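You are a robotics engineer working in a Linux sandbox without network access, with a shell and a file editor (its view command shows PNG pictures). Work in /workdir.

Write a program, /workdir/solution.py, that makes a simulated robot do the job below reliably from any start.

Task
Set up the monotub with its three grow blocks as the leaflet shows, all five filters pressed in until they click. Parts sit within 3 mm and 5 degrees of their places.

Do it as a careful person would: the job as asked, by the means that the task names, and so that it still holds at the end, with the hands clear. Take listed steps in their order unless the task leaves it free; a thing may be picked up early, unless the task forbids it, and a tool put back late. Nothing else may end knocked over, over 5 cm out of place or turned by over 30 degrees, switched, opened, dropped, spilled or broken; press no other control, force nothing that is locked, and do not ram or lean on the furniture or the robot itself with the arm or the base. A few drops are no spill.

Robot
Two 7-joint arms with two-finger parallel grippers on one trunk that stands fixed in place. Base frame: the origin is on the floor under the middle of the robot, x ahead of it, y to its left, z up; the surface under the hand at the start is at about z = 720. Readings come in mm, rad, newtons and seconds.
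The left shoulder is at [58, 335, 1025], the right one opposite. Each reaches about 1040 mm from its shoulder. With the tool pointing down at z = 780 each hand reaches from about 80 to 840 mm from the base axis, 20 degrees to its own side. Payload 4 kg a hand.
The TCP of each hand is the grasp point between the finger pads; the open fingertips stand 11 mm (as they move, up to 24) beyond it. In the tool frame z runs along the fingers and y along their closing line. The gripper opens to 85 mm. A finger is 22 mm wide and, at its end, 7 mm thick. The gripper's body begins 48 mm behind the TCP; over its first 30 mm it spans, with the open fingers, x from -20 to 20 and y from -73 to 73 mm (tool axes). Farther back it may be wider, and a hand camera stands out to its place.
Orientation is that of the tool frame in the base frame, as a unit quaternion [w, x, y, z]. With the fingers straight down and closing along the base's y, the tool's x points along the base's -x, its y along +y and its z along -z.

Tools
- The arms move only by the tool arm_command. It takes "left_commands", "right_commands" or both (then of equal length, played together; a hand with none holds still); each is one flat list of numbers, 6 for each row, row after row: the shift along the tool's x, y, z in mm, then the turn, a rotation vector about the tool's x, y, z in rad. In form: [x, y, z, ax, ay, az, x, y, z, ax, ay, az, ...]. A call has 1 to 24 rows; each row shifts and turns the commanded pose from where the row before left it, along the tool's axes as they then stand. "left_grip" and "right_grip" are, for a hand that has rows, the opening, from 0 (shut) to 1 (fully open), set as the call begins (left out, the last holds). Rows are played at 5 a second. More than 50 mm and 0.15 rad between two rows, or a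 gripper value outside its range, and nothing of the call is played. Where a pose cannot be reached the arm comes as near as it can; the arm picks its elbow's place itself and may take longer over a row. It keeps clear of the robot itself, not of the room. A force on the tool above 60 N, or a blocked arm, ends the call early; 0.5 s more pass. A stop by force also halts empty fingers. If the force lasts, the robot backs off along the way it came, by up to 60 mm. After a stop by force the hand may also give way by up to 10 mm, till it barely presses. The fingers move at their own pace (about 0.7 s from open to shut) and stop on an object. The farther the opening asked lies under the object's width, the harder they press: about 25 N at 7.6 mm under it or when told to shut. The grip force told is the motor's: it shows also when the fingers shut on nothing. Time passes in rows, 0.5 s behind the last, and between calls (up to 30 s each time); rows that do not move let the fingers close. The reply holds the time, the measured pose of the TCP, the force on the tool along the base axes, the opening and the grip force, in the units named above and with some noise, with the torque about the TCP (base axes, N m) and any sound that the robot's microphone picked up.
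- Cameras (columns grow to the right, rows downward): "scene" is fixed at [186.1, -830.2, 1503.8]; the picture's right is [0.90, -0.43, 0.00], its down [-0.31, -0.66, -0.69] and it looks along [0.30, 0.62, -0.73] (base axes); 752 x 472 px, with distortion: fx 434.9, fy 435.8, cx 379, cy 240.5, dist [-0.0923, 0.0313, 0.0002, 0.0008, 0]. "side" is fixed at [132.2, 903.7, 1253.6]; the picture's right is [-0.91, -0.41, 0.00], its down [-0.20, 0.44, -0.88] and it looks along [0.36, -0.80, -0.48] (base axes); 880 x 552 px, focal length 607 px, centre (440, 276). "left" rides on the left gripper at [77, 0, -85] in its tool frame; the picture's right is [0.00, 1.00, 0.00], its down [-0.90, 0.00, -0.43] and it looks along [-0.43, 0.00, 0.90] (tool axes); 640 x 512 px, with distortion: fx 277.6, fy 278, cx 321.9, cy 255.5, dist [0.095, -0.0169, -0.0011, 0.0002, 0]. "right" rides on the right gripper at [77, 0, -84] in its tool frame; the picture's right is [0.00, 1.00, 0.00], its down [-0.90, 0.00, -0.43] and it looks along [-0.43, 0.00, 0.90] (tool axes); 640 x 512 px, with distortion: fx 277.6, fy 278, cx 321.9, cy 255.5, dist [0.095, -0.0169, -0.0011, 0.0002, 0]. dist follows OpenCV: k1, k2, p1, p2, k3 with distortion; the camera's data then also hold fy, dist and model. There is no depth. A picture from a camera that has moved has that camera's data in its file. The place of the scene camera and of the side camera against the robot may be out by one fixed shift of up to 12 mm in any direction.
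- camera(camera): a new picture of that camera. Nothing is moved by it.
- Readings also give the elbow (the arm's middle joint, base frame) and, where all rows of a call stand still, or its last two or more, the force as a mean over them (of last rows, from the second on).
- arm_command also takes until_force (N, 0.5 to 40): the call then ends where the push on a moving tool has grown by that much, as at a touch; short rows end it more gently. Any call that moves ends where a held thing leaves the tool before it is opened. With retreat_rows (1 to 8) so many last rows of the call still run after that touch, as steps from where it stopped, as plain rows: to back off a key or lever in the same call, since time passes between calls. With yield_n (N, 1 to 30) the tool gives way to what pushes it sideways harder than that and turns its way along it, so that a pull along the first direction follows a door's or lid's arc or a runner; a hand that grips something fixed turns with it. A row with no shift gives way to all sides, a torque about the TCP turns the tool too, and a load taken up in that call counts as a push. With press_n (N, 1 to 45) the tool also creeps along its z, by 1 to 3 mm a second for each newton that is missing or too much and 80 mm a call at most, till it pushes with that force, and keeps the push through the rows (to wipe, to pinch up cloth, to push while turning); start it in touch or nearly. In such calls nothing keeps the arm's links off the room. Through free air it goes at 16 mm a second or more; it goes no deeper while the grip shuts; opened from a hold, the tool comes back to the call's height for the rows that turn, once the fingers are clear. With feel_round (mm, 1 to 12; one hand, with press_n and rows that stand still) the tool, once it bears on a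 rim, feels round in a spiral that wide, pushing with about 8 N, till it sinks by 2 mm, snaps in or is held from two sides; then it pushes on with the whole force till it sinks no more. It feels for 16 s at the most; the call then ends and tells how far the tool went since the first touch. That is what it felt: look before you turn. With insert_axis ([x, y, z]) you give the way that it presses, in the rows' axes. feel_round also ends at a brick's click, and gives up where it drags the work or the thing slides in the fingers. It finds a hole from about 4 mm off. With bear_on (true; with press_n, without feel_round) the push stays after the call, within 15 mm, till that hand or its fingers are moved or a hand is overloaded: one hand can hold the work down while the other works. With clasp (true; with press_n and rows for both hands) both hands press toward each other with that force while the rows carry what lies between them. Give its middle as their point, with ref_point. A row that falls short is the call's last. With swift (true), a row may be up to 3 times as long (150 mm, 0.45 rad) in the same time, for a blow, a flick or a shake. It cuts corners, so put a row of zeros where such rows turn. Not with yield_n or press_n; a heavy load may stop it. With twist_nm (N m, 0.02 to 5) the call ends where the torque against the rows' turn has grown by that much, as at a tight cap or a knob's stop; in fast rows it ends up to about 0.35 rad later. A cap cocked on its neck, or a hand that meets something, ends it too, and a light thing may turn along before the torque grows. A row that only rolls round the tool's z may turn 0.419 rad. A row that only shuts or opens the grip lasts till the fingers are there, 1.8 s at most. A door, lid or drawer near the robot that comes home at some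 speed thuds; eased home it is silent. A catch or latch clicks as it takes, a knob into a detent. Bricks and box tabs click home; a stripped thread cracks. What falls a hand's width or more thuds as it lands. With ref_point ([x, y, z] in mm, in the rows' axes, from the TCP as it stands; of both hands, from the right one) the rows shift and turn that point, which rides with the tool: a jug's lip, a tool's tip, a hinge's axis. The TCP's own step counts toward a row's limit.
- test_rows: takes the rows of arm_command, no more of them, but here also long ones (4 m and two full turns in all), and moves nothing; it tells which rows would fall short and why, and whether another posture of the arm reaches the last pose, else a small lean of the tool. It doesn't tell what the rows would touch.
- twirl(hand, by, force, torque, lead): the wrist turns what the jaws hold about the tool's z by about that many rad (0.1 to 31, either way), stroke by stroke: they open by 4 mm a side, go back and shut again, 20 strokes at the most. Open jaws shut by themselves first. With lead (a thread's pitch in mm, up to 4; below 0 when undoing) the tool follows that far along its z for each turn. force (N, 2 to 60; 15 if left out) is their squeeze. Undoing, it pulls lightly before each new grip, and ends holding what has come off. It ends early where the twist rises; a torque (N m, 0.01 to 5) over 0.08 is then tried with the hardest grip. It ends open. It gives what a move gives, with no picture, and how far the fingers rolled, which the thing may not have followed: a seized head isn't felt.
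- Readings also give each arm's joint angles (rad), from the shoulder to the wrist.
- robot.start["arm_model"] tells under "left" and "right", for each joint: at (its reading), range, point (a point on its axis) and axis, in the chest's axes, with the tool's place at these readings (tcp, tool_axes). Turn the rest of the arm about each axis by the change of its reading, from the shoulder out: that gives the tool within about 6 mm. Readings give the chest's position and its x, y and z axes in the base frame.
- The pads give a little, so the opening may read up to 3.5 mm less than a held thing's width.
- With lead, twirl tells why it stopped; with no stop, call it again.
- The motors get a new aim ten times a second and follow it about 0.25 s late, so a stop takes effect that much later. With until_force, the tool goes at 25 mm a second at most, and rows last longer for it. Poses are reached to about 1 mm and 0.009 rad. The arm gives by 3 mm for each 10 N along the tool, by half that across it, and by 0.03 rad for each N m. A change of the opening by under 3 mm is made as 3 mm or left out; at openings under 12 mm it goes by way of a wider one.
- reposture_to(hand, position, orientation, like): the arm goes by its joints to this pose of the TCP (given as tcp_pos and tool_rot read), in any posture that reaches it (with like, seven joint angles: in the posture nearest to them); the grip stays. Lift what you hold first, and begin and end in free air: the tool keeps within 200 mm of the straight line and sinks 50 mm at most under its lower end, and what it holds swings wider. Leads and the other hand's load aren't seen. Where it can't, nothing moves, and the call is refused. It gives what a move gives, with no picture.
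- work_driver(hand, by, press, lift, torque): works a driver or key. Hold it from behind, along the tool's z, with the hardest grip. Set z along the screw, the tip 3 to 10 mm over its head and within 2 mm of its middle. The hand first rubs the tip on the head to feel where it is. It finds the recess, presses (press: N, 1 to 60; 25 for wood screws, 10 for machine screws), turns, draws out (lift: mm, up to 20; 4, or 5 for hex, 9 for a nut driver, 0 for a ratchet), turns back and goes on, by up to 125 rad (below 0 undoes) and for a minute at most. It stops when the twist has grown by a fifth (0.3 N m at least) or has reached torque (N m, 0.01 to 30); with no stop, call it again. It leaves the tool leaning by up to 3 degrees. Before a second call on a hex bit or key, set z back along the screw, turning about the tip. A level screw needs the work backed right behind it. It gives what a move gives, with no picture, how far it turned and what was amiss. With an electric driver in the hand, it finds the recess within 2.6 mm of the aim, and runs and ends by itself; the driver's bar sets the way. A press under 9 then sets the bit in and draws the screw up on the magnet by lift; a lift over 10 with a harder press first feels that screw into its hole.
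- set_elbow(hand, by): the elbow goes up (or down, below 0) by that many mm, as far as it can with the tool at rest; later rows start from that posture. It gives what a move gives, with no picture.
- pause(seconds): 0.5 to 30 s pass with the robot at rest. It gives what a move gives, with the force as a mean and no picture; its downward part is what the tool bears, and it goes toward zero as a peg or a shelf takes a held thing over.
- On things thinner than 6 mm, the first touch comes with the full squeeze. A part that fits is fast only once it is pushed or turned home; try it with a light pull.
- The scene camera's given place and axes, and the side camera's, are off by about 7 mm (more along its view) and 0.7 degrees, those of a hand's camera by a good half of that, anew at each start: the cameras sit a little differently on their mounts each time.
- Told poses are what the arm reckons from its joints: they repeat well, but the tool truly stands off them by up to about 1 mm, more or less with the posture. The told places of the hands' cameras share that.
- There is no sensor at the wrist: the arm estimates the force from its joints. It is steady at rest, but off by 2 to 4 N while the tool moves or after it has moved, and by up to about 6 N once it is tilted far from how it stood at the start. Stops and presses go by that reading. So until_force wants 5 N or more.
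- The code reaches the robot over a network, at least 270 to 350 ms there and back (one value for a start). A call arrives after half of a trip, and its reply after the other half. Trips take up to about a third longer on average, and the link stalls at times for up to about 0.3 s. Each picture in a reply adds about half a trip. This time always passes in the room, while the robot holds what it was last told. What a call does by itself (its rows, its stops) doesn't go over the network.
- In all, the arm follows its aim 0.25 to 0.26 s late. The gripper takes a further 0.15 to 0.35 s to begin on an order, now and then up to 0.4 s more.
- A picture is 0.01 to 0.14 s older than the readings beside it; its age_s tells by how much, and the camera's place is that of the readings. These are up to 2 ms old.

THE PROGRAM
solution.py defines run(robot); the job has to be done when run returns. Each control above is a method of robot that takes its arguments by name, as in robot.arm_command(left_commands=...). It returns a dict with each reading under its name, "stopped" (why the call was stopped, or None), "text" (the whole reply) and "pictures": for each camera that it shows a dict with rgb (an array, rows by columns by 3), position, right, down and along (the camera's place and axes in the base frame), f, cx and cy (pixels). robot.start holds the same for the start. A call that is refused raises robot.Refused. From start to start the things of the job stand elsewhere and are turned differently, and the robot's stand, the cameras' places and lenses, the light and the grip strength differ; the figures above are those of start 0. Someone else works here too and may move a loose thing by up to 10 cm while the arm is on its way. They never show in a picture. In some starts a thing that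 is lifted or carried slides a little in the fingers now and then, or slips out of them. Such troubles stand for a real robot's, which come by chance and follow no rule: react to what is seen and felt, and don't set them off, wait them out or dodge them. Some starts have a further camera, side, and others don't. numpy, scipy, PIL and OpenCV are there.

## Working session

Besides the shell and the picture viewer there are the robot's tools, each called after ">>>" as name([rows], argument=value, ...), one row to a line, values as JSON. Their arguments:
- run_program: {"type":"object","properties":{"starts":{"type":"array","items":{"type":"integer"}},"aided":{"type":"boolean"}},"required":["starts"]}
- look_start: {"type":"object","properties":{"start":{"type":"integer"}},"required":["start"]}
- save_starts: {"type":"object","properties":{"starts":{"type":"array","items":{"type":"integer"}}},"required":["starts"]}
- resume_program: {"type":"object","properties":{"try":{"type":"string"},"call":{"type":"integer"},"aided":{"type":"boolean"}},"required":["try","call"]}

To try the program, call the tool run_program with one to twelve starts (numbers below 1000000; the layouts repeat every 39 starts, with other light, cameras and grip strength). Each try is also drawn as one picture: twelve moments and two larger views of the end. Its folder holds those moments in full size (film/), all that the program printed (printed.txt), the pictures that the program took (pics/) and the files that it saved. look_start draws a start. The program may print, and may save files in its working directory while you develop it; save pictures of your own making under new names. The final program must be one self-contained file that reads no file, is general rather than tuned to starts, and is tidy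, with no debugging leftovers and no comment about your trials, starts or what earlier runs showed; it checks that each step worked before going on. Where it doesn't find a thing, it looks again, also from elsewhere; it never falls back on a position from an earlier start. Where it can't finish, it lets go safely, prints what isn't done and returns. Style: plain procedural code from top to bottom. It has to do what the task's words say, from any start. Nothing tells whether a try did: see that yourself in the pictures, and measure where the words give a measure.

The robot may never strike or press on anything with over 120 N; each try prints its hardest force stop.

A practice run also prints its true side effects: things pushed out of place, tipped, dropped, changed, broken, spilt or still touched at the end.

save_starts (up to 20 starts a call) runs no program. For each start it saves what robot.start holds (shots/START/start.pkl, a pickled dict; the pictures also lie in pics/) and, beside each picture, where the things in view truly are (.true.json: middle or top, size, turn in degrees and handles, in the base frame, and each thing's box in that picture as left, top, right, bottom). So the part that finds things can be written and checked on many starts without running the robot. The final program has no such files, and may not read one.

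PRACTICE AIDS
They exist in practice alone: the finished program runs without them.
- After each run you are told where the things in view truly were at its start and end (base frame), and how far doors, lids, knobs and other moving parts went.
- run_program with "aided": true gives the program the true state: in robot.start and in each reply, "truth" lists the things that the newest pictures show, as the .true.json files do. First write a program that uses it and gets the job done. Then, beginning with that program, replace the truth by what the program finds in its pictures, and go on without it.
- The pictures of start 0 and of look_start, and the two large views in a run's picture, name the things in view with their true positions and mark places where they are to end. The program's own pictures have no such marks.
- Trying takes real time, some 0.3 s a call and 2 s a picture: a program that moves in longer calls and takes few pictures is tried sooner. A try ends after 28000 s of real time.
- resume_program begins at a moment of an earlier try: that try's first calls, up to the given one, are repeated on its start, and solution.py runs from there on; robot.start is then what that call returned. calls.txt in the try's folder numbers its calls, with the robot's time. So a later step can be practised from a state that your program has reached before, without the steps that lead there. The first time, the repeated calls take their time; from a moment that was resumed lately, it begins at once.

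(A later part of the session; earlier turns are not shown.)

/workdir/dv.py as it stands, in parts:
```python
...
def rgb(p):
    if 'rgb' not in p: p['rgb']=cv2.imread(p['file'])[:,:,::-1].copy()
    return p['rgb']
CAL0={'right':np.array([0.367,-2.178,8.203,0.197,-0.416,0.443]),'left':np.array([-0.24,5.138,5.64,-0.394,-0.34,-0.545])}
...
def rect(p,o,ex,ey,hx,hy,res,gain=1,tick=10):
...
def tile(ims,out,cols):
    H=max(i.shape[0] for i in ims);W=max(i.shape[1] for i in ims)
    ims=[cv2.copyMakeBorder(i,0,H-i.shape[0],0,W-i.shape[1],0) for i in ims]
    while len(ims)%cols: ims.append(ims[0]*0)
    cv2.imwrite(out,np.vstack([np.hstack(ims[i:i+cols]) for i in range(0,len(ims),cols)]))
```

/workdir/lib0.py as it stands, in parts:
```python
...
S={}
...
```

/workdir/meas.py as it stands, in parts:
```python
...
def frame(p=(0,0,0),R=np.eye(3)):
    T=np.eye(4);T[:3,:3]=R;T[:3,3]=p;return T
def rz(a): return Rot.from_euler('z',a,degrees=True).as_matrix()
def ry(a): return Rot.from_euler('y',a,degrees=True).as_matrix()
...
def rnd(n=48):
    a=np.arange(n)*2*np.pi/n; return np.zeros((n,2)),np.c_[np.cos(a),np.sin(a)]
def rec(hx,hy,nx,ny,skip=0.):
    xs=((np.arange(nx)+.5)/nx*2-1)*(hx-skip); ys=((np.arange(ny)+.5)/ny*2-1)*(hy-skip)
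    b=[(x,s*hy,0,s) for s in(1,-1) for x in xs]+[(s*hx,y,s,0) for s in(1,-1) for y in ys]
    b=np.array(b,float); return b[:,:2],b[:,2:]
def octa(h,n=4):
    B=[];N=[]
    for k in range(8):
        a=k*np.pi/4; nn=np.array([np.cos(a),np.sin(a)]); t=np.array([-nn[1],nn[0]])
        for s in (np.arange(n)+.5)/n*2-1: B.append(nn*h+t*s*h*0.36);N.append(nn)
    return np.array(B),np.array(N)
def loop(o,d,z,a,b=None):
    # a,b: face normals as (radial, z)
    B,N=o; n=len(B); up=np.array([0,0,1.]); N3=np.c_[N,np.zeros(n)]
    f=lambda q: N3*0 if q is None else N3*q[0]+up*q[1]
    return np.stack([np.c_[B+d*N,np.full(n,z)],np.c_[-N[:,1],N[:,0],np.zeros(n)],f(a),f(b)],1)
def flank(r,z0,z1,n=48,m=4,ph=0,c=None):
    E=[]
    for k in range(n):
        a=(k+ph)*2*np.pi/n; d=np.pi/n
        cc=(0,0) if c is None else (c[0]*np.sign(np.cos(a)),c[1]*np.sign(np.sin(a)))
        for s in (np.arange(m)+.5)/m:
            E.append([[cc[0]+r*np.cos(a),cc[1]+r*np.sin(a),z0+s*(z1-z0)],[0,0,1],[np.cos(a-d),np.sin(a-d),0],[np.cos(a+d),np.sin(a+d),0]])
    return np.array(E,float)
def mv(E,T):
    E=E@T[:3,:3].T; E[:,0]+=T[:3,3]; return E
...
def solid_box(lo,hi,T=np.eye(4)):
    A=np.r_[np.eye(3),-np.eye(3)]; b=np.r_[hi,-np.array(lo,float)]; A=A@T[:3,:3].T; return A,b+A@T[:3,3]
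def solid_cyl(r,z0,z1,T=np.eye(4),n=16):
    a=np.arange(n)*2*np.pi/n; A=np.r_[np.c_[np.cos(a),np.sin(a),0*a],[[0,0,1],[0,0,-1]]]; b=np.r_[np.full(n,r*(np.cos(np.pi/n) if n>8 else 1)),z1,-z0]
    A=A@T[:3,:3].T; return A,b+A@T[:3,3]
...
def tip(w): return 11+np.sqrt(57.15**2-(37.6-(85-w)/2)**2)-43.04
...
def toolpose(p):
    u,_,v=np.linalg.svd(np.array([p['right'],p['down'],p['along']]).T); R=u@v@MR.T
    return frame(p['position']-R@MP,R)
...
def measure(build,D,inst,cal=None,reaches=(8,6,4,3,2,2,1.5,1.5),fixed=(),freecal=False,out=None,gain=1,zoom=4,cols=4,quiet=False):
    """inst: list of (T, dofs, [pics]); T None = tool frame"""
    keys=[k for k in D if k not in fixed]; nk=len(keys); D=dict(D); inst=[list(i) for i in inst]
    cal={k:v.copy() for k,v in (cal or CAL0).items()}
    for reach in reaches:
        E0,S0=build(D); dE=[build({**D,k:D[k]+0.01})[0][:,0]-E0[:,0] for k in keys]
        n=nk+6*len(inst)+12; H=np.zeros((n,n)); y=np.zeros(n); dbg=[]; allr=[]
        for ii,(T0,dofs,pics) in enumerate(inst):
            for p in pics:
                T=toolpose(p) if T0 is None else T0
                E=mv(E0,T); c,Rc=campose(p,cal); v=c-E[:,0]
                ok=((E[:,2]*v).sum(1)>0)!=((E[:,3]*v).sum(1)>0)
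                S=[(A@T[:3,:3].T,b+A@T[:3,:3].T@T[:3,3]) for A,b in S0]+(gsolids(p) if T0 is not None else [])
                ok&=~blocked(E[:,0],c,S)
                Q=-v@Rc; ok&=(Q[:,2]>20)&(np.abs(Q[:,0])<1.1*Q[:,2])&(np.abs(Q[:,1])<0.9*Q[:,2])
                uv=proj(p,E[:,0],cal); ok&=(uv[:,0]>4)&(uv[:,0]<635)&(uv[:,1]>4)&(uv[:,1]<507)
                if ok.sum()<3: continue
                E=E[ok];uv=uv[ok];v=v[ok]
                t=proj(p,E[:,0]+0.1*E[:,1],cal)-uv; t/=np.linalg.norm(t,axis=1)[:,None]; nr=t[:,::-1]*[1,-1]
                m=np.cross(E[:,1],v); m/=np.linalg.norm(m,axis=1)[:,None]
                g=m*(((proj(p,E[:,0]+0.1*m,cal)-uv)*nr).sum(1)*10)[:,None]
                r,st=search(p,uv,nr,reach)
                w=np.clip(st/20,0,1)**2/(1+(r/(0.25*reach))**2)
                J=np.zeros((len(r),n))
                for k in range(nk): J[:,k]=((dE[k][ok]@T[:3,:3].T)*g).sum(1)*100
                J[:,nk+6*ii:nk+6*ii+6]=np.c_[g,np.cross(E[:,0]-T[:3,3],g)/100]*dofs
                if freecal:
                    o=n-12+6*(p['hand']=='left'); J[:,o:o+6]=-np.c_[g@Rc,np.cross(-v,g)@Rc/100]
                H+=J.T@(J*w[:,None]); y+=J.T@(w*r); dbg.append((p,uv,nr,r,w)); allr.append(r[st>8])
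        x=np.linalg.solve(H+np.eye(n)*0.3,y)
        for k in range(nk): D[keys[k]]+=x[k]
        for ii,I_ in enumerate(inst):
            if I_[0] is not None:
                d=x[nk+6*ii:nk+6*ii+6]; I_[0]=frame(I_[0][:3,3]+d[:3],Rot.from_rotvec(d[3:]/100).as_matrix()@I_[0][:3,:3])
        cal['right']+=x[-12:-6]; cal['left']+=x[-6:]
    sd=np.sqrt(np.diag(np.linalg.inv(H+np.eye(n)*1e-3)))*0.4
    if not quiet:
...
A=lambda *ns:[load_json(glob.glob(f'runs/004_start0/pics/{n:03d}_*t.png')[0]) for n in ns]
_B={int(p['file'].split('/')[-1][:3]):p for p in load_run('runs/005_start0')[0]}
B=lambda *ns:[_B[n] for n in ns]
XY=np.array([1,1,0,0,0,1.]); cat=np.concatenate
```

```bash
cd /workdir; cat >> meas.py <<'E'
CAL0['right']=np.array([ 0.003, -3.401,  7.933, -0.367, -0.264,  0.281])
for p in _B.values():
    if p['hand'] in ('left','right'): p['position']=np.array(p['reading'][p['hand']+'_tcp_pos'])+toolpose(p)[:3,:3]@MP
def seg(a,b,n,N1,N2=(0,0,0)):
    a=np.array(a,float);b=np.array(b,float); t=(b-a)/np.linalg.norm(b-a)
    return np.array([[a+(b-a)*(k+.5)/n,t,N1,N2] for k in range(n)],float)
E
cat > m2.py <<'E'
from meas import *
def fing(D):
    E=[]
    for s in (1,-1):
        yi=s*D['yi']+D['y0']; yo=s*(D['yi']+D['th'])+D['y0']; X=[1,0,0]; t=D['tip']; x=D['x']
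        E+=[seg([x,yi,t-34],[x,yi,t-2],14,X),seg([x,yo,t-34],[x,yo,t-2],14,X),seg([x,yi+s,t],[x,yo-s,t],5,X),seg([x,yi+s,t-D['len']],[x,yo-s,t-D['len']],5,X)]
    return cat(E),[]
for n in (3,11,22,26,30):
    p=B(n); w=p[0]['reading']['right_grip_width']; print(w/2,tip(w))
    measure(fing,dict(yi=w/2+.5,y0=0,th=7,tip=tip(w),x=11,len=37.5),[(None,np.zeros(6),p)],fixed=('x',),out=f'tmp/f{n}.png',reaches=(8,6,4,3,2,2),gain=1.8,cols=2)
tile([cv2.imread(f'tmp/f{n}.png')[:,:900] for n in (3,22,26)],'tmp/a.png',2)
ims=[]
for n in (3,26,22):
    p=B(n)[0]; T=toolpose(p)
    ims.append(rect(p,T[:3,3]+T[:3,:3]@[11,0,-20],T[:3,1],-T[:3,2],80,50,0.18,2.2))
p=B(68)[0]; T=toolpose(p)
ims.append(rect(p,T[:3,3]+T[:3,:3]@[11,0,-20],T[:3,1],-T[:3,2],80,50,0.18,2.2))
tile(ims,'tmp/a.png',2)
E
python3 m2.py
```

```text
42.55 10.955348585631917
yi=44.11(0.03) y0=0.00(0.02) th=5.10(0.04) tip=8.08(0.09) len=34.35(0.09) | med res 0.029
42.55 10.955348585631917
yi=44.11(0.03) y0=-0.01(0.02) th=5.10(0.04) tip=8.40(0.08) len=34.60(0.11) | med res 0.058
0.0 24.899551280283198
yi=0.79(0.03) y0=-0.01(0.02) th=4.91(0.04) tip=20.72(0.09) len=33.95(0.10) | med res 0.101
21.15 22.751057664549613
yi=22.74(0.03) y0=-0.04(0.02) th=5.08(0.04) tip=19.03(0.10) len=35.70(0.13) | med res 0.069
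10.65 24.820003517411074
yi=12.26(0.03) y0=-0.05(0.02) th=5.08(0.04) tip=21.10(0.13) len=35.59(0.17) | med res 0.074
```

View /workdir/tmp/a.png

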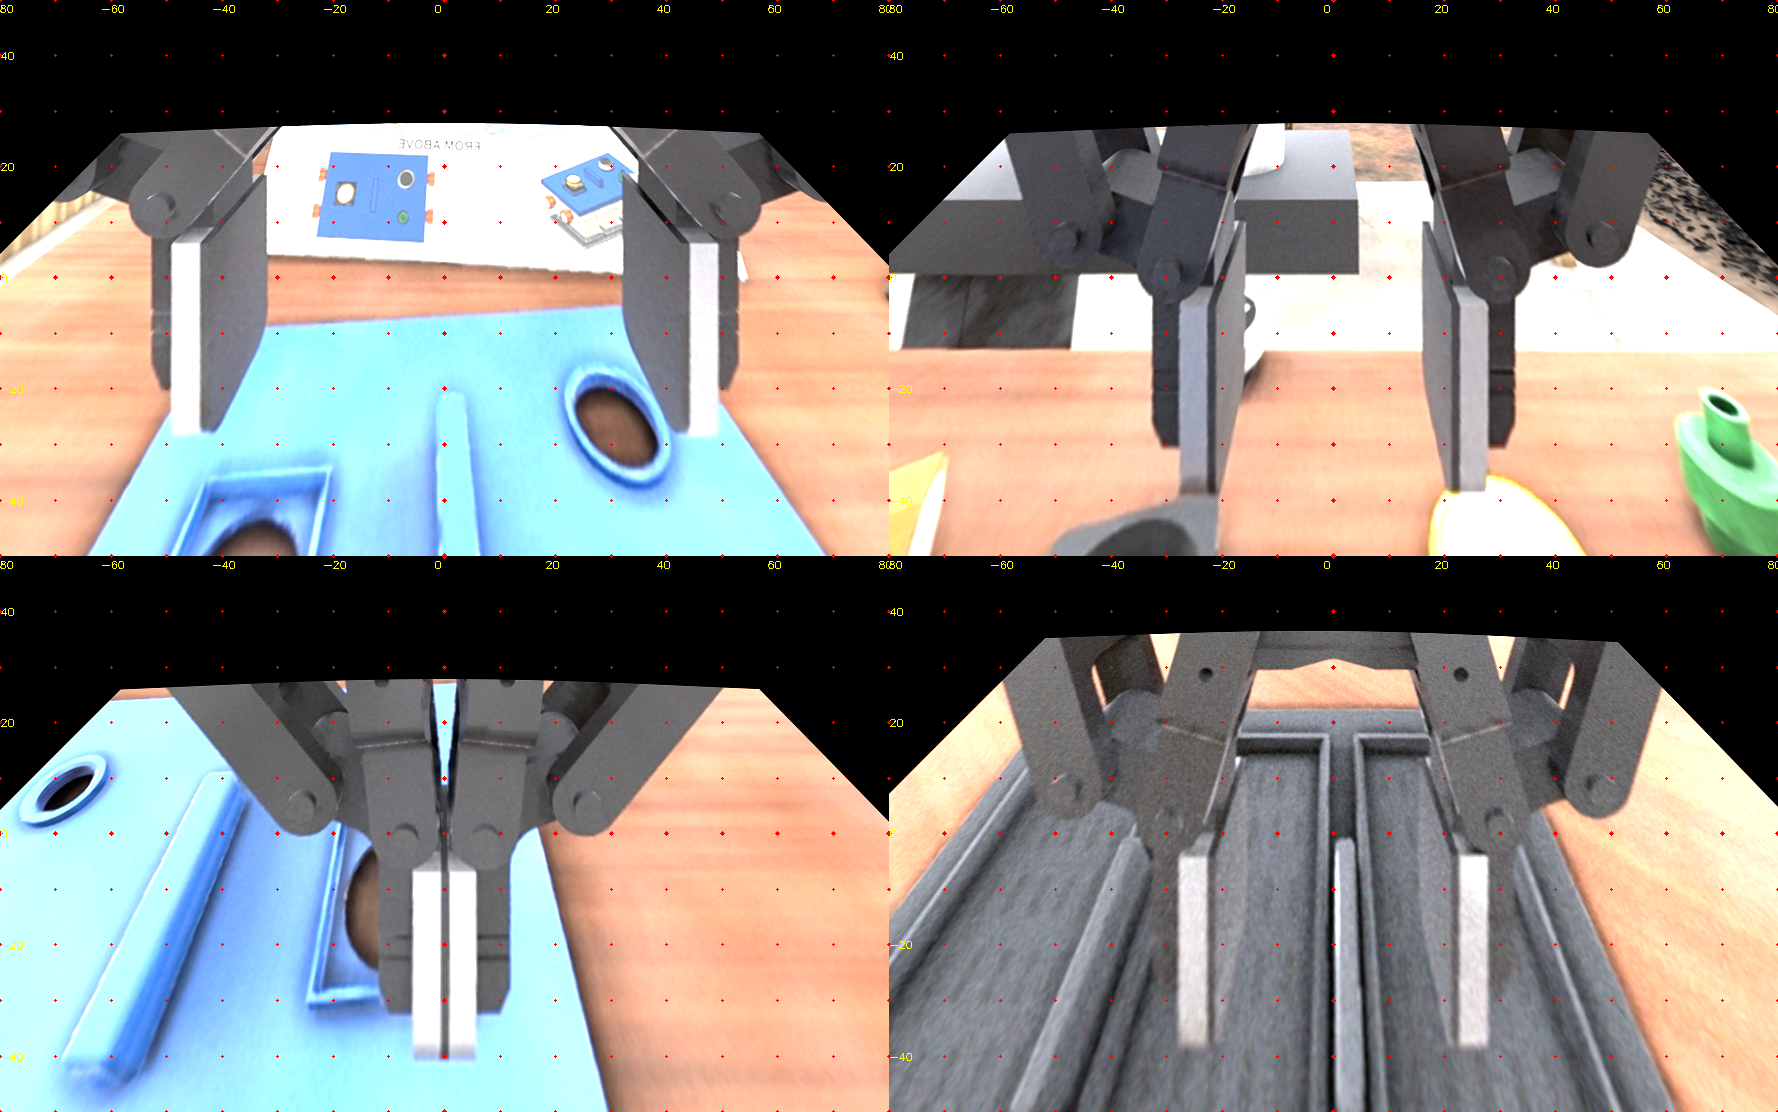

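```bash
cd /workdir; cat > m3.py <<'E'
from meas import *
import meas
def grid(D):
    o=rec(138,93,28,18,3); E=[loop(o,D['d'],D['zt'],U,O),loop(o,D['d'],D['z0'],Dn,O)]; S=[]
    for k in (-1,0,1):
        T=frame([k*D['pitch'],0,0])
        E+=[mv(loop(rec(D['px'],D['py'],6,14,4),0,D['pz'],U,O),T),mv(loop(rec(D['px'],D['py'],6,14,6),-D['pw'],D['pz'],U,I),T)]
    for k in (-1,1):
        T=frame([k*D['fx'],0,0]); E+=[mv(loop(rec(D['ft'],D['fy'],2,10,1.5),0,D['fz'],U,O),T)]; S+=[solid_box([-3,-25,0],[3,25,39],T)]
    return cat(E),S
D=dict(d=0,zt=8,z0=0,pitch=85,px=35,py=73,pz=17,pw=2.5,fx=42.5,ft=3.5,fy=25,fz=40)
D,inst,cal=measure(grid,D,[(frame([756,162,720],rz(58)),XY,B(64,68,49,53,57,61)+A(81))],freecal=True,fixed=('d',),out='tmp/a.png',cols=3,gain=2.2,reaches=(5,4,3,3,2,2,2,2,1.5,1.5))
def fing(D):
    E=[]
    for s in (1,-1):
        yi=s*D['yi']+D['y0']; yo=s*(D['yi']+D['th'])+D['y0']; X=[1,0,0]; t=D['tip']; x=D['x']
        E+=[seg([x,yi,t-32],[x,yi,t-2],14,X),seg([x,yo,t-32],[x,yo,t-2],14,X),seg([x,yi+s,t],[x,yo-s,t],5,X),seg([x,yi+s,t-D['len']],[x,yo-s,t-D['len']],5,X)]
    return cat(E),[]
for n in (49,64,68):
    p=B(n); w=p[0]['reading']['left_grip_width']; print(w/2,tip(w))
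    measure(fing,dict(yi=w/2+1.5,y0=0,th=5,tip=tip(w)-3,x=11,len=35),[(None,np.zeros(6),p)],cal=cal,fixed=('x',),reaches=(6,4,3,2,2))
E
python3 m3.py
```

```text
zt=5.85(0.10) z0=0.31(0.28) pitch=82.47(0.04) px=34.29(0.04) py=72.53(0.06) pz=19.16(0.14) pw=3.14(0.08) fx=42.08(0.10) ft=4.58(0.19) fy=25.99(0.28) fz=36.91(0.64) | med res 0.33
   at [755.88 162.51 720.  ] [58.02  0.    0.  ]
{'right': array([ 0.003, -3.401,  7.933, -0.367, -0.264,  0.281]), 'left': array([ 0.614,  4.968,  5.646, -0.437, -0.584, -0.513])}
42.55 10.955348585631917
yi=43.93(0.03) y0=0.48(0.02) th=5.17(0.04) tip=7.14(0.09) len=34.25(0.10) | med res 0.112
0.0 24.899551280283198
yi=0.67(0.03) y0=0.40(0.02) th=5.08(0.04) tip=20.13(0.11) len=34.19(0.12) | med res 0.196
21.4 22.676290992719892
yi=22.73(0.03) y0=0.47(0.02) th=5.18(0.04) tip=18.28(0.10) len=34.15(0.12) | med res 0.081
```

View /workdir/tmp/a.png

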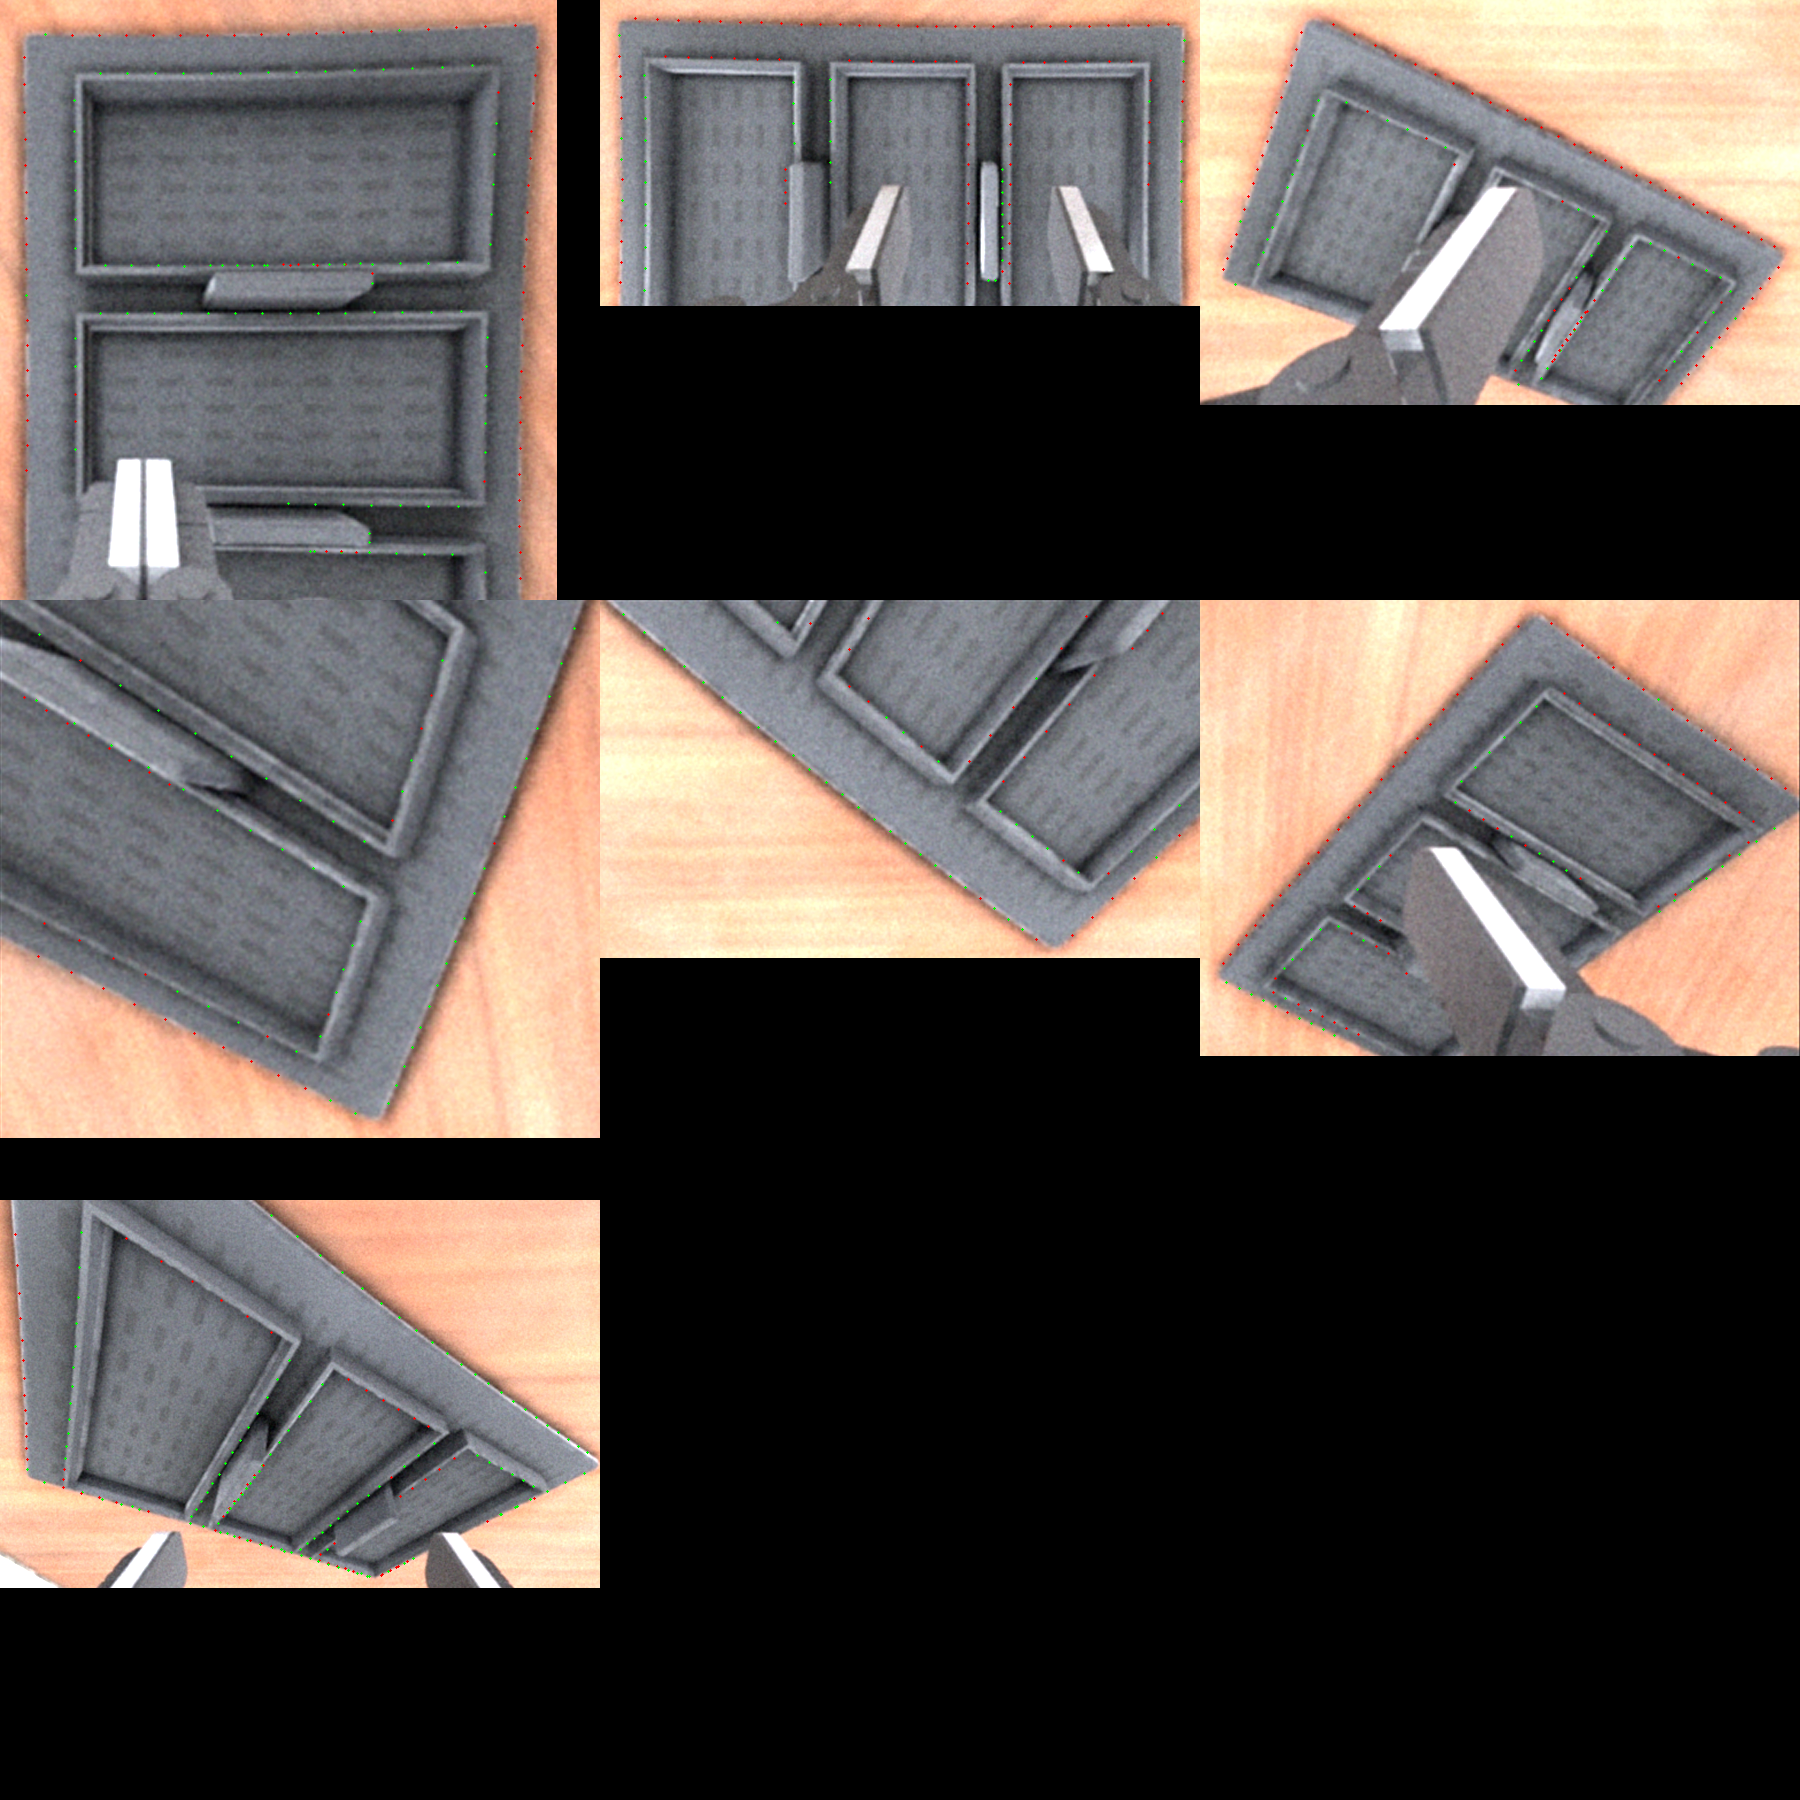

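```bash
cd /workdir; python3 - <<'E'
s=open('meas.py').read()
s=s.replace("""        for ii,(T0,dofs,pics) in enumerate(inst):
            for p in pics:
                T=toolpose(p) if T0 is None else T0
                E=mv(E0,T);""","""        extra=[(0,'f',np.zeros(6),[p for i in inst for p in i[2] if 'reading' in p and p['reading'][p['hand']+'_grip_width']>84])] if freecal else []
        for ii,T0,dofs,pics in [(k,*i) for k,i in enumerate(inst)]+extra:
            fin=isinstance(T0,str)
            if fin: T0=None
            for p in pics:
                T=toolpose(p) if T0 is None else T0
                E=mv(FING if fin else E0,T);""")
s=s.replace("for A,b in S0]+","for A,b in ([] if fin else S0)]+").replace("for k in range(nk): J[:,k]=","for k in range(0 if fin else nk): J[:,k]=").replace("dbg.append((p,uv,nr,r,w)); allr.append(r[st>8])","\n                if not fin: dbg.append((p,uv,nr,r,w)); allr.append(r[st>8])")
s+="""
FING=[]
for s_ in (1,-1):
    yi=s_*44.11; yo=s_*49.21; X=[1,0,0]
    FING+=[seg([11,yi,-24],[11,yi,6],14,X),seg([11,yo,-24],[11,yo,6],14,X),seg([11,yi+s_,8.24],[11,yo-s_,8.24],5,X),seg([11,yi+s_,-26.24],[11,yo-s_,-26.24],5,X)]
FING=cat(FING)
"""
open('meas.py','w').write(s)
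E
cat > m3.py <<'E'
from meas import *
import meas
def block(D):
    E=[]; r=D['r']; o=rec(D['hx']-r,D['hy']-r,6,14,2); n=6
    for top,zc in ((1,D['h']-r),(-1,r)):
        for k in range(n):
            a=(k+.5)*np.pi/2/n; d=np.pi/4/n
            E.append(loop(o,r*np.cos(a),zc+top*r*np.sin(a),(np.cos(a-d),top*np.sin(a-d)),(np.cos(a+d),top*np.sin(a+d))))
    E.append(flank(r,8,52,24,6,.5,(D['hx']-r,D['hy']-r)))
    return cat(E),[]
D=dict(hx=27.5,hy=65,h=60,r=3)
D,inst,cal=measure(block,D,[(frame([448,364,720],rz(-91)),XY,B(49,53,57,61)+A(86,90)),(frame([574,477,720],rz(-55)),XY,B(49,53,57)+A(86))],freecal=True,out='tmp/b.png',cols=5,reaches=(6,5,4,3,3,2,2,2,2,1.5,1.5))
def grid(D):
    o=rec(D['hx'],D['hy'],28,18,3); E=[loop(o,0,D['zt'],U,O),loop(o,0,D['z0'],Dn,O)]; S=[]
    for k in (-1,0,1):
        T=frame([k*D['pitch'],0,0])
        E+=[mv(loop(rec(D['px'],D['py'],6,14,4),0,D['pz'],U,O),T),mv(loop(rec(D['px'],D['py'],6,14,6),-D['pw'],D['pz'],U,I),T)]
    for k in (-1,1):
        T=frame([k*D['fx'],0,0]); E+=[mv(loop(rec(D['ft'],D['fy'],2,10,1.5),0,D['fz'],U,O),T)]; S+=[solid_box([-3,-25,0],[3,25,39],T)]
    return cat(E),S
D=dict(hx=138,hy=93,zt=4,z0=0,pitch=82.5,px=34.3,py=72.5,pz=19,pw=3,fx=41.3,ft=3.5,fy=25,fz=40)
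D,inst,cal=measure(grid,D,[(frame([756,162,720],rz(58)),XY,B(64,68,49,53,57,61)+A(81))],cal=cal,freecal=True,fixed=('d',),out='tmp/a.png',cols=3,gain=2.2,reaches=(5,4,4,4,3,3,3,2,2,2,2,1.5,1.5))
def tub(D):
    E=[loop(rec(D['hx'],D['hy'],28,18,12),0,D['h'],U)];S=[]
    for sx in (1,-1):
        for sy in (1,-1):
            T=frame([0,sy*D['gy'],D['gz']],ry(90*sx))
            E+=[mv(cat([loop(rnd(),D['ro'],D['x1'],U,O),loop(rnd(),D['ro'],D['x0'],Dn,O),flank(D['ro'],147,153,48,2),loop(rnd(),D['ri'],D['x1'],U,I),loop(rnd(),D['rb'],D['xb'],Dn,I)]),T)]
    return cat(E),S
D=dict(hx=145,hy=100,h=130,gy=45,gz=93,ro=19,x1=155,x0=145,ri=12,rb=11,xb=143)
D,inst,cal=measure(tub,D,[(frame([391,12,720],rz(-92)),XY,B(34,38,42,72,76,80)),(frame([450,0,720],rz(-90)),XY,B(11,15)+A(67,72)),(frame([451,-3,720],rz(-90)),XY,A(90,96))],cal=cal,out='tmp/c.png',cols=4,gain=1.3,reaches=(8,6,5,4,4,4,3,3,3,2,2,2,2,1.5,1.5))
E
python3 m3.py
```

```text
hx=27.55(0.04) hy=65.06(0.07) h=59.01(0.17) r=4.06(0.20) | med res 0.219
   at [447.99 364.04 720.  ] [-91.11   0.     0.  ]
   at [572.93 477.4  720.  ] [-54.73   0.     0.  ]
{'right': array([ 0.003, -3.401,  7.933, -0.367, -0.264,  0.281]), 'left': array([-0.46 ,  4.411,  6.251, -0.523, -0.16 , -0.802])}
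hx=136.24(0.09) hy=91.34(0.08) zt=6.85(0.12) z0=-7.21(0.30) pitch=82.57(0.04) px=34.22(0.04) py=72.43(0.05) pz=18.58(0.11) pw=2.98(0.08) fx=41.56(0.07) ft=2.98(0.13) fy=25.03(0.20) fz=38.39(0.40) | med res 0.364
   at [755.93 162.55 720.  ] [58.05  0.    0.  ]
{'right': array([ 0.003, -3.401,  7.933, -0.367, -0.264,  0.281]), 'left': array([-0.069,  4.43 ,  6.232, -0.503, -0.353, -0.482])}
hx=144.30(0.04) hy=99.48(0.04) h=129.53(0.05) gy=44.99(0.02) gz=91.53(0.03) ro=18.83(0.02) x1=154.08(0.03) x0=145.52(0.03) ri=12.28(0.04) rb=10.69(0.04) xb=143.82(0.05) | med res 0.335
   at [390.89  12.89 720.  ] [-92.01   0.     0.  ]
   at [449.7    0.28 720.  ] [-89.9   0.    0. ]
   at [450.07  -3.35 720.  ] [-89.81   0.     0.  ]
```

View /workdir/tmp/c.png

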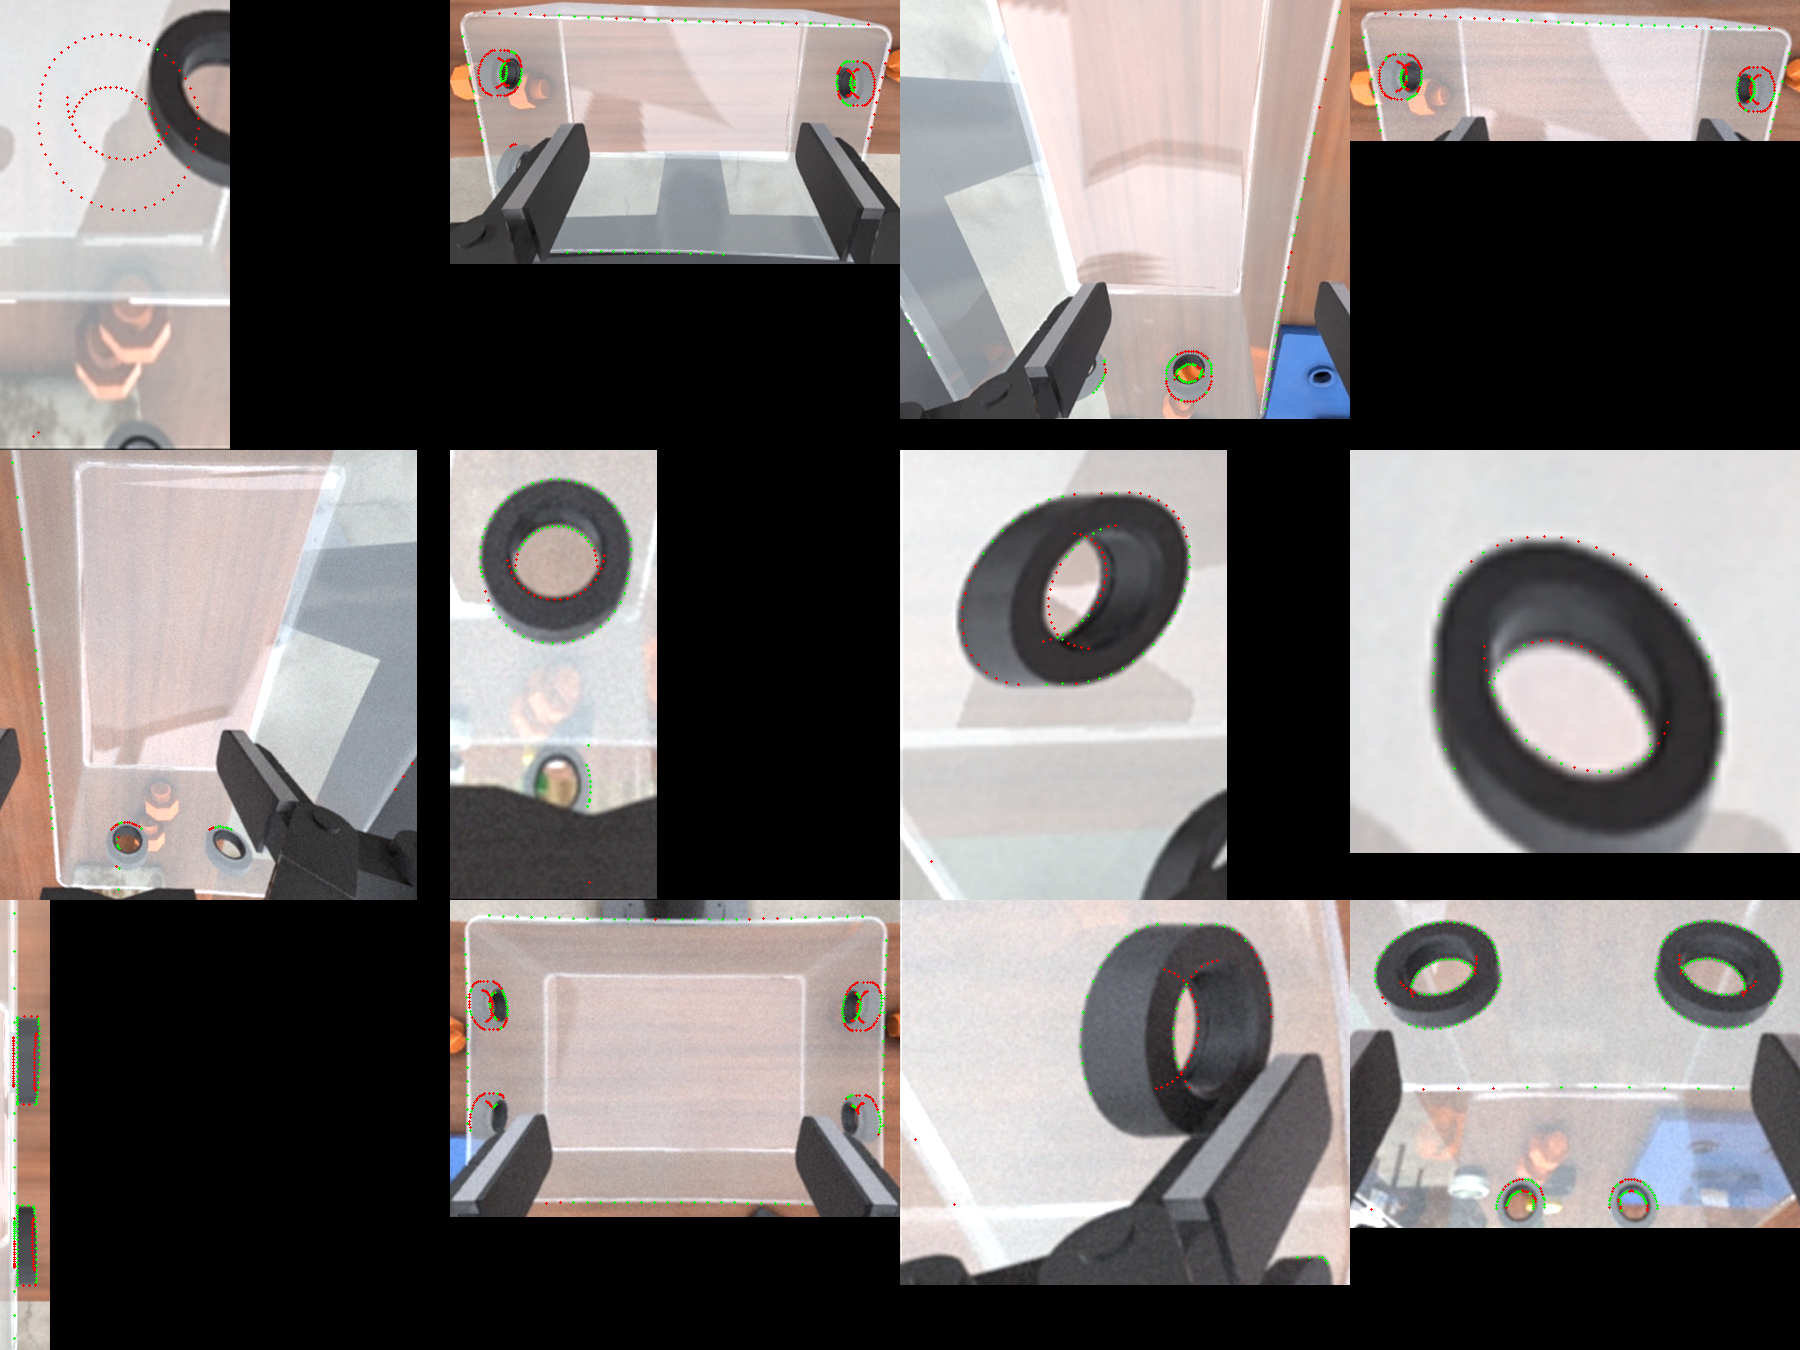

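```bash
cd /workdir; cat >> meas.py <<'E'
CAL0['left']=np.array([-0.25 ,  4.42 ,  6.24, -0.51, -0.26 , -0.6])
def gsolids(p):
    w=p['reading'][p['hand']+'_grip_width'] if 'reading' in p else 85; T=toolpose(p); t=tip(w); S=[]
    for s in (1,-1):
        for lo,hi in (([-12,w/2-1,t-40],[12,w/2+13,t]),([-15,w/2-1,t-60],[15,w/2+33,t-39]),([-21,w/4,-90],[21,75,t-55]),([-25,0,-90],[25,40,-46])):
            lo=np.array(lo);hi=np.array(hi)
            if s<0: lo[1],hi[1]=-hi[1],-lo[1]
            S.append(solid_box(lo,hi,T))
    return S
def lathe(prof,o=None,flanks=True):
    """closed solid of revolution, profile from the bottom axis side up, (r,z)"""
    prof=np.array(prof,float); d=np.diff(prof,axis=0); d/=np.linalg.norm(d,axis=1)[:,None]; N=np.c_[d[:,1],-d[:,0]]; E=[]
    for i in range(1,len(prof)-1):
        if d[i-1,0]*d[i,1]-d[i-1,1]*d[i,0]>0: E.append(loop(o or rnd(),prof[i,0],prof[i,1],N[i-1],N[i]))
    return cat(E)
E
cat > m4.py <<'E'
from meas import *
def gauge(D):
    E=[lathe([(0,0),(D['rs']-1.5,0),(D['rs'],1.5),(D['rs'],D['z1']),(D['r'],D['z1']),(D['r'],D['z2']),(D['rt'],D['h']),(0,D['h'])]),flank(D['r'],13,22),flank(D['rs'],3,9),loop(rnd(),D['rd'],D['zd'],U)]
    return cat(E),[solid_cyl(24.8,12.5,23)]
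D=dict(rs=19.5,z1=12,r=25,z2=24,rt=23,h=26,rd=20,zd=26)
measure(gauge,D,[(frame([316,-377,720]),XY,A(40,45)+B(7,11,30))],out='tmp/f1.png',cols=5,fixed=('h',))
def ff(D):
    E=[lathe([(0,0),(D['rs']-1,0),(D['rs'],1),(D['rs'],D['z1']),(D['r'],D['z1']),(D['r'],D['z2']),(D['rt'],D['h']),(0,D['h'])]),flank(D['r'],6,15),loop(rnd(),D['rd'],D['zd'],U)]
    return cat(E),[solid_cyl(24.8,5.5,15)]
D=dict(rs=20,z1=5,r=25,z2=16,rt=23,h=18,rd=20,zd=18)
measure(ff,D,[(frame([405,-496,720]),XY,A(22,26,45)+B(26))],out='tmp/f2.png',cols=5,fixed=('h',))
def noz(D):
    E=[lathe([(0,0),(D['rs']-1.5,0),(D['rs'],1.5),(D['rs'],D['z1']),(D['r'],D['z1']),(D['r'],D['z2']),(D['r']-2,D['z2']+2),(D['rt'],D['z2']+2),(D['rt'],D['h']),(0,D['h'])]),flank(D['r'],14,25),flank(D['rs'],3,9),flank(D['rt'],32,43),loop(rnd(),D['rd'],D['h'],U)]
    return cat(E),[solid_cyl(14.8,12.5,27),solid_cyl(5.8,27,43)]
D=dict(rs=10.5,z1=12,r=15,z2=28,rt=6,h=44,rd=4)
measure(noz,D,[(frame([386,-586,720]),XY,A(31,35)+B(11,26))],out='tmp/f3.png',cols=5)
def fan(D):
    o=rec(D['a'],D['a'],8,8,4)
    E=[loop(o,0,D['h'],U,O),loop(o,0,0,Dn,O),flank(3,3,21,24,4,.5,(D['a']-3,D['a']-3)),loop(rnd(),D['ri'],D['h'],U),loop(rnd(24),D['rh'],D['zh'],U,O)]
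    return cat(E),[]
D=dict(a=25,h=24,ri=21,rh=8,zh=16)
measure(fan,D,[(frame([421,-381,720],rz(77)),XY,A(13,17)+B(7,11,15,26))],out='tmp/f4.png',cols=6,gain=1.5)
def filt(D):
    E=[loop(octa(D['a']),0,D['z1'],Dn,O),loop(octa(D['a']),0,D['z2'],O,(.7,.7)),loop(octa(D['a']),-D['ch'],D['z3'],U,(.7,.7)),flank(D['a']/np.cos(np.pi/8),-2,11,8,5,.5),
       lathe([(0,D['z0']),(D['rs']-D['cs'],D['z0']),(D['rs'],D['z0']+D['cs']),(D['rs'],0)]),flank(D['rs'],-12,-5),loop(rnd(),D['rd'],D['z3'],U)]
    return cat(E),[solid_cyl(18.3,-3.3,13,n=8),solid_cyl(10,-12,0)]
D=dict(a=18.5,z1=-3.5,z2=13,z3=14.5,ch=1.5,z0=-14.5,rs=10.5,cs=2,rd=14)
F=lambda x,y,a:frame([x,y,738.5],rz(a)@ry(90))
measure(filt,D,[(F(425,-234,-120),XY,A(5,8,67)+B(7,30,34)),(F(408,-294,-121),XY,A(5,67)+B(7,30,34)),(F(410,236,90),XY,A(86,90)+B(80,61))],out='tmp/f5.png',cols=6,fixed=('z3',),reaches=(10,8,6,5,4,3,3,2,2,2,1.5))
ims=[cv2.imread(f'tmp/f{k}.png') for k in range(1,6)]
cv2.imwrite('tmp/a.png',np.vstack([cv2.copyMakeBorder(i[:600],0,0,0,1810-i.shape[1],0) for i in ims]))
p=A(81)[0]; cv2.imwrite('tmp/b.png',np.clip(cv2.resize(rgb(p)[::-1,::-1,::-1][170:420,50:400],None,fx=4,fy=4,interpolation=cv2.INTER_CUBIC)*2.2,0,255))
E
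python3 m4.py
```

```text
rs=17.94(0.14) z1=12.29(0.08) r=25.22(0.03) z2=22.82(0.08) rt=18.88(0.15) rd=19.85(0.02) zd=25.49(0.04) | med res 0.261
   at [ 315.87 -376.5   720.  ] [0.84 0.   0.  ]
rs=20.30(0.08) z1=4.83(0.07) r=24.89(0.04) z2=17.07(0.23) rt=24.34(0.09) rd=19.92(0.02) zd=19.07(0.04) | med res 0.163
   at [ 405.5  -495.01  720.  ] [-0.18  0.    0.  ]
rs=10.23(0.10) z1=13.38(0.11) r=14.81(0.04) z2=28.88(0.10) rt=3.95(0.03) h=43.92(0.04) rd=3.95(0.03) | med res 0.533
   at [ 386.09 -584.96  720.  ] [0.09 0.   0.  ]
a=24.99(0.03) h=24.01(0.04) ri=21.83(0.03) rh=8.46(0.06) zh=15.65(0.11) | med res 0.307
   at [ 421.86 -380.86  720.  ] [76.84  0.    0.  ]
a=18.51(0.02) z1=-3.85(0.03) z2=14.11(0.08) ch=0.64(0.07) z0=-15.01(0.04) rs=11.09(0.03) cs=1.80(0.08) rd=14.52(0.03) | med res 0.305
   at [ 425.29 -233.4   738.5 ] [-31.75  90.   -90.  ]
   at [ 408.   -293.38  738.5 ] [-29.98  90.   -90.  ]
   at [409.63 236.95 738.5 ] [-176.24   90.    -90.  ][ WARN:0@4.083] global loadsave.cpp:1063 imwrite_ Unsupported depth image for selected encoder is fallbacked to CV_8U.
```

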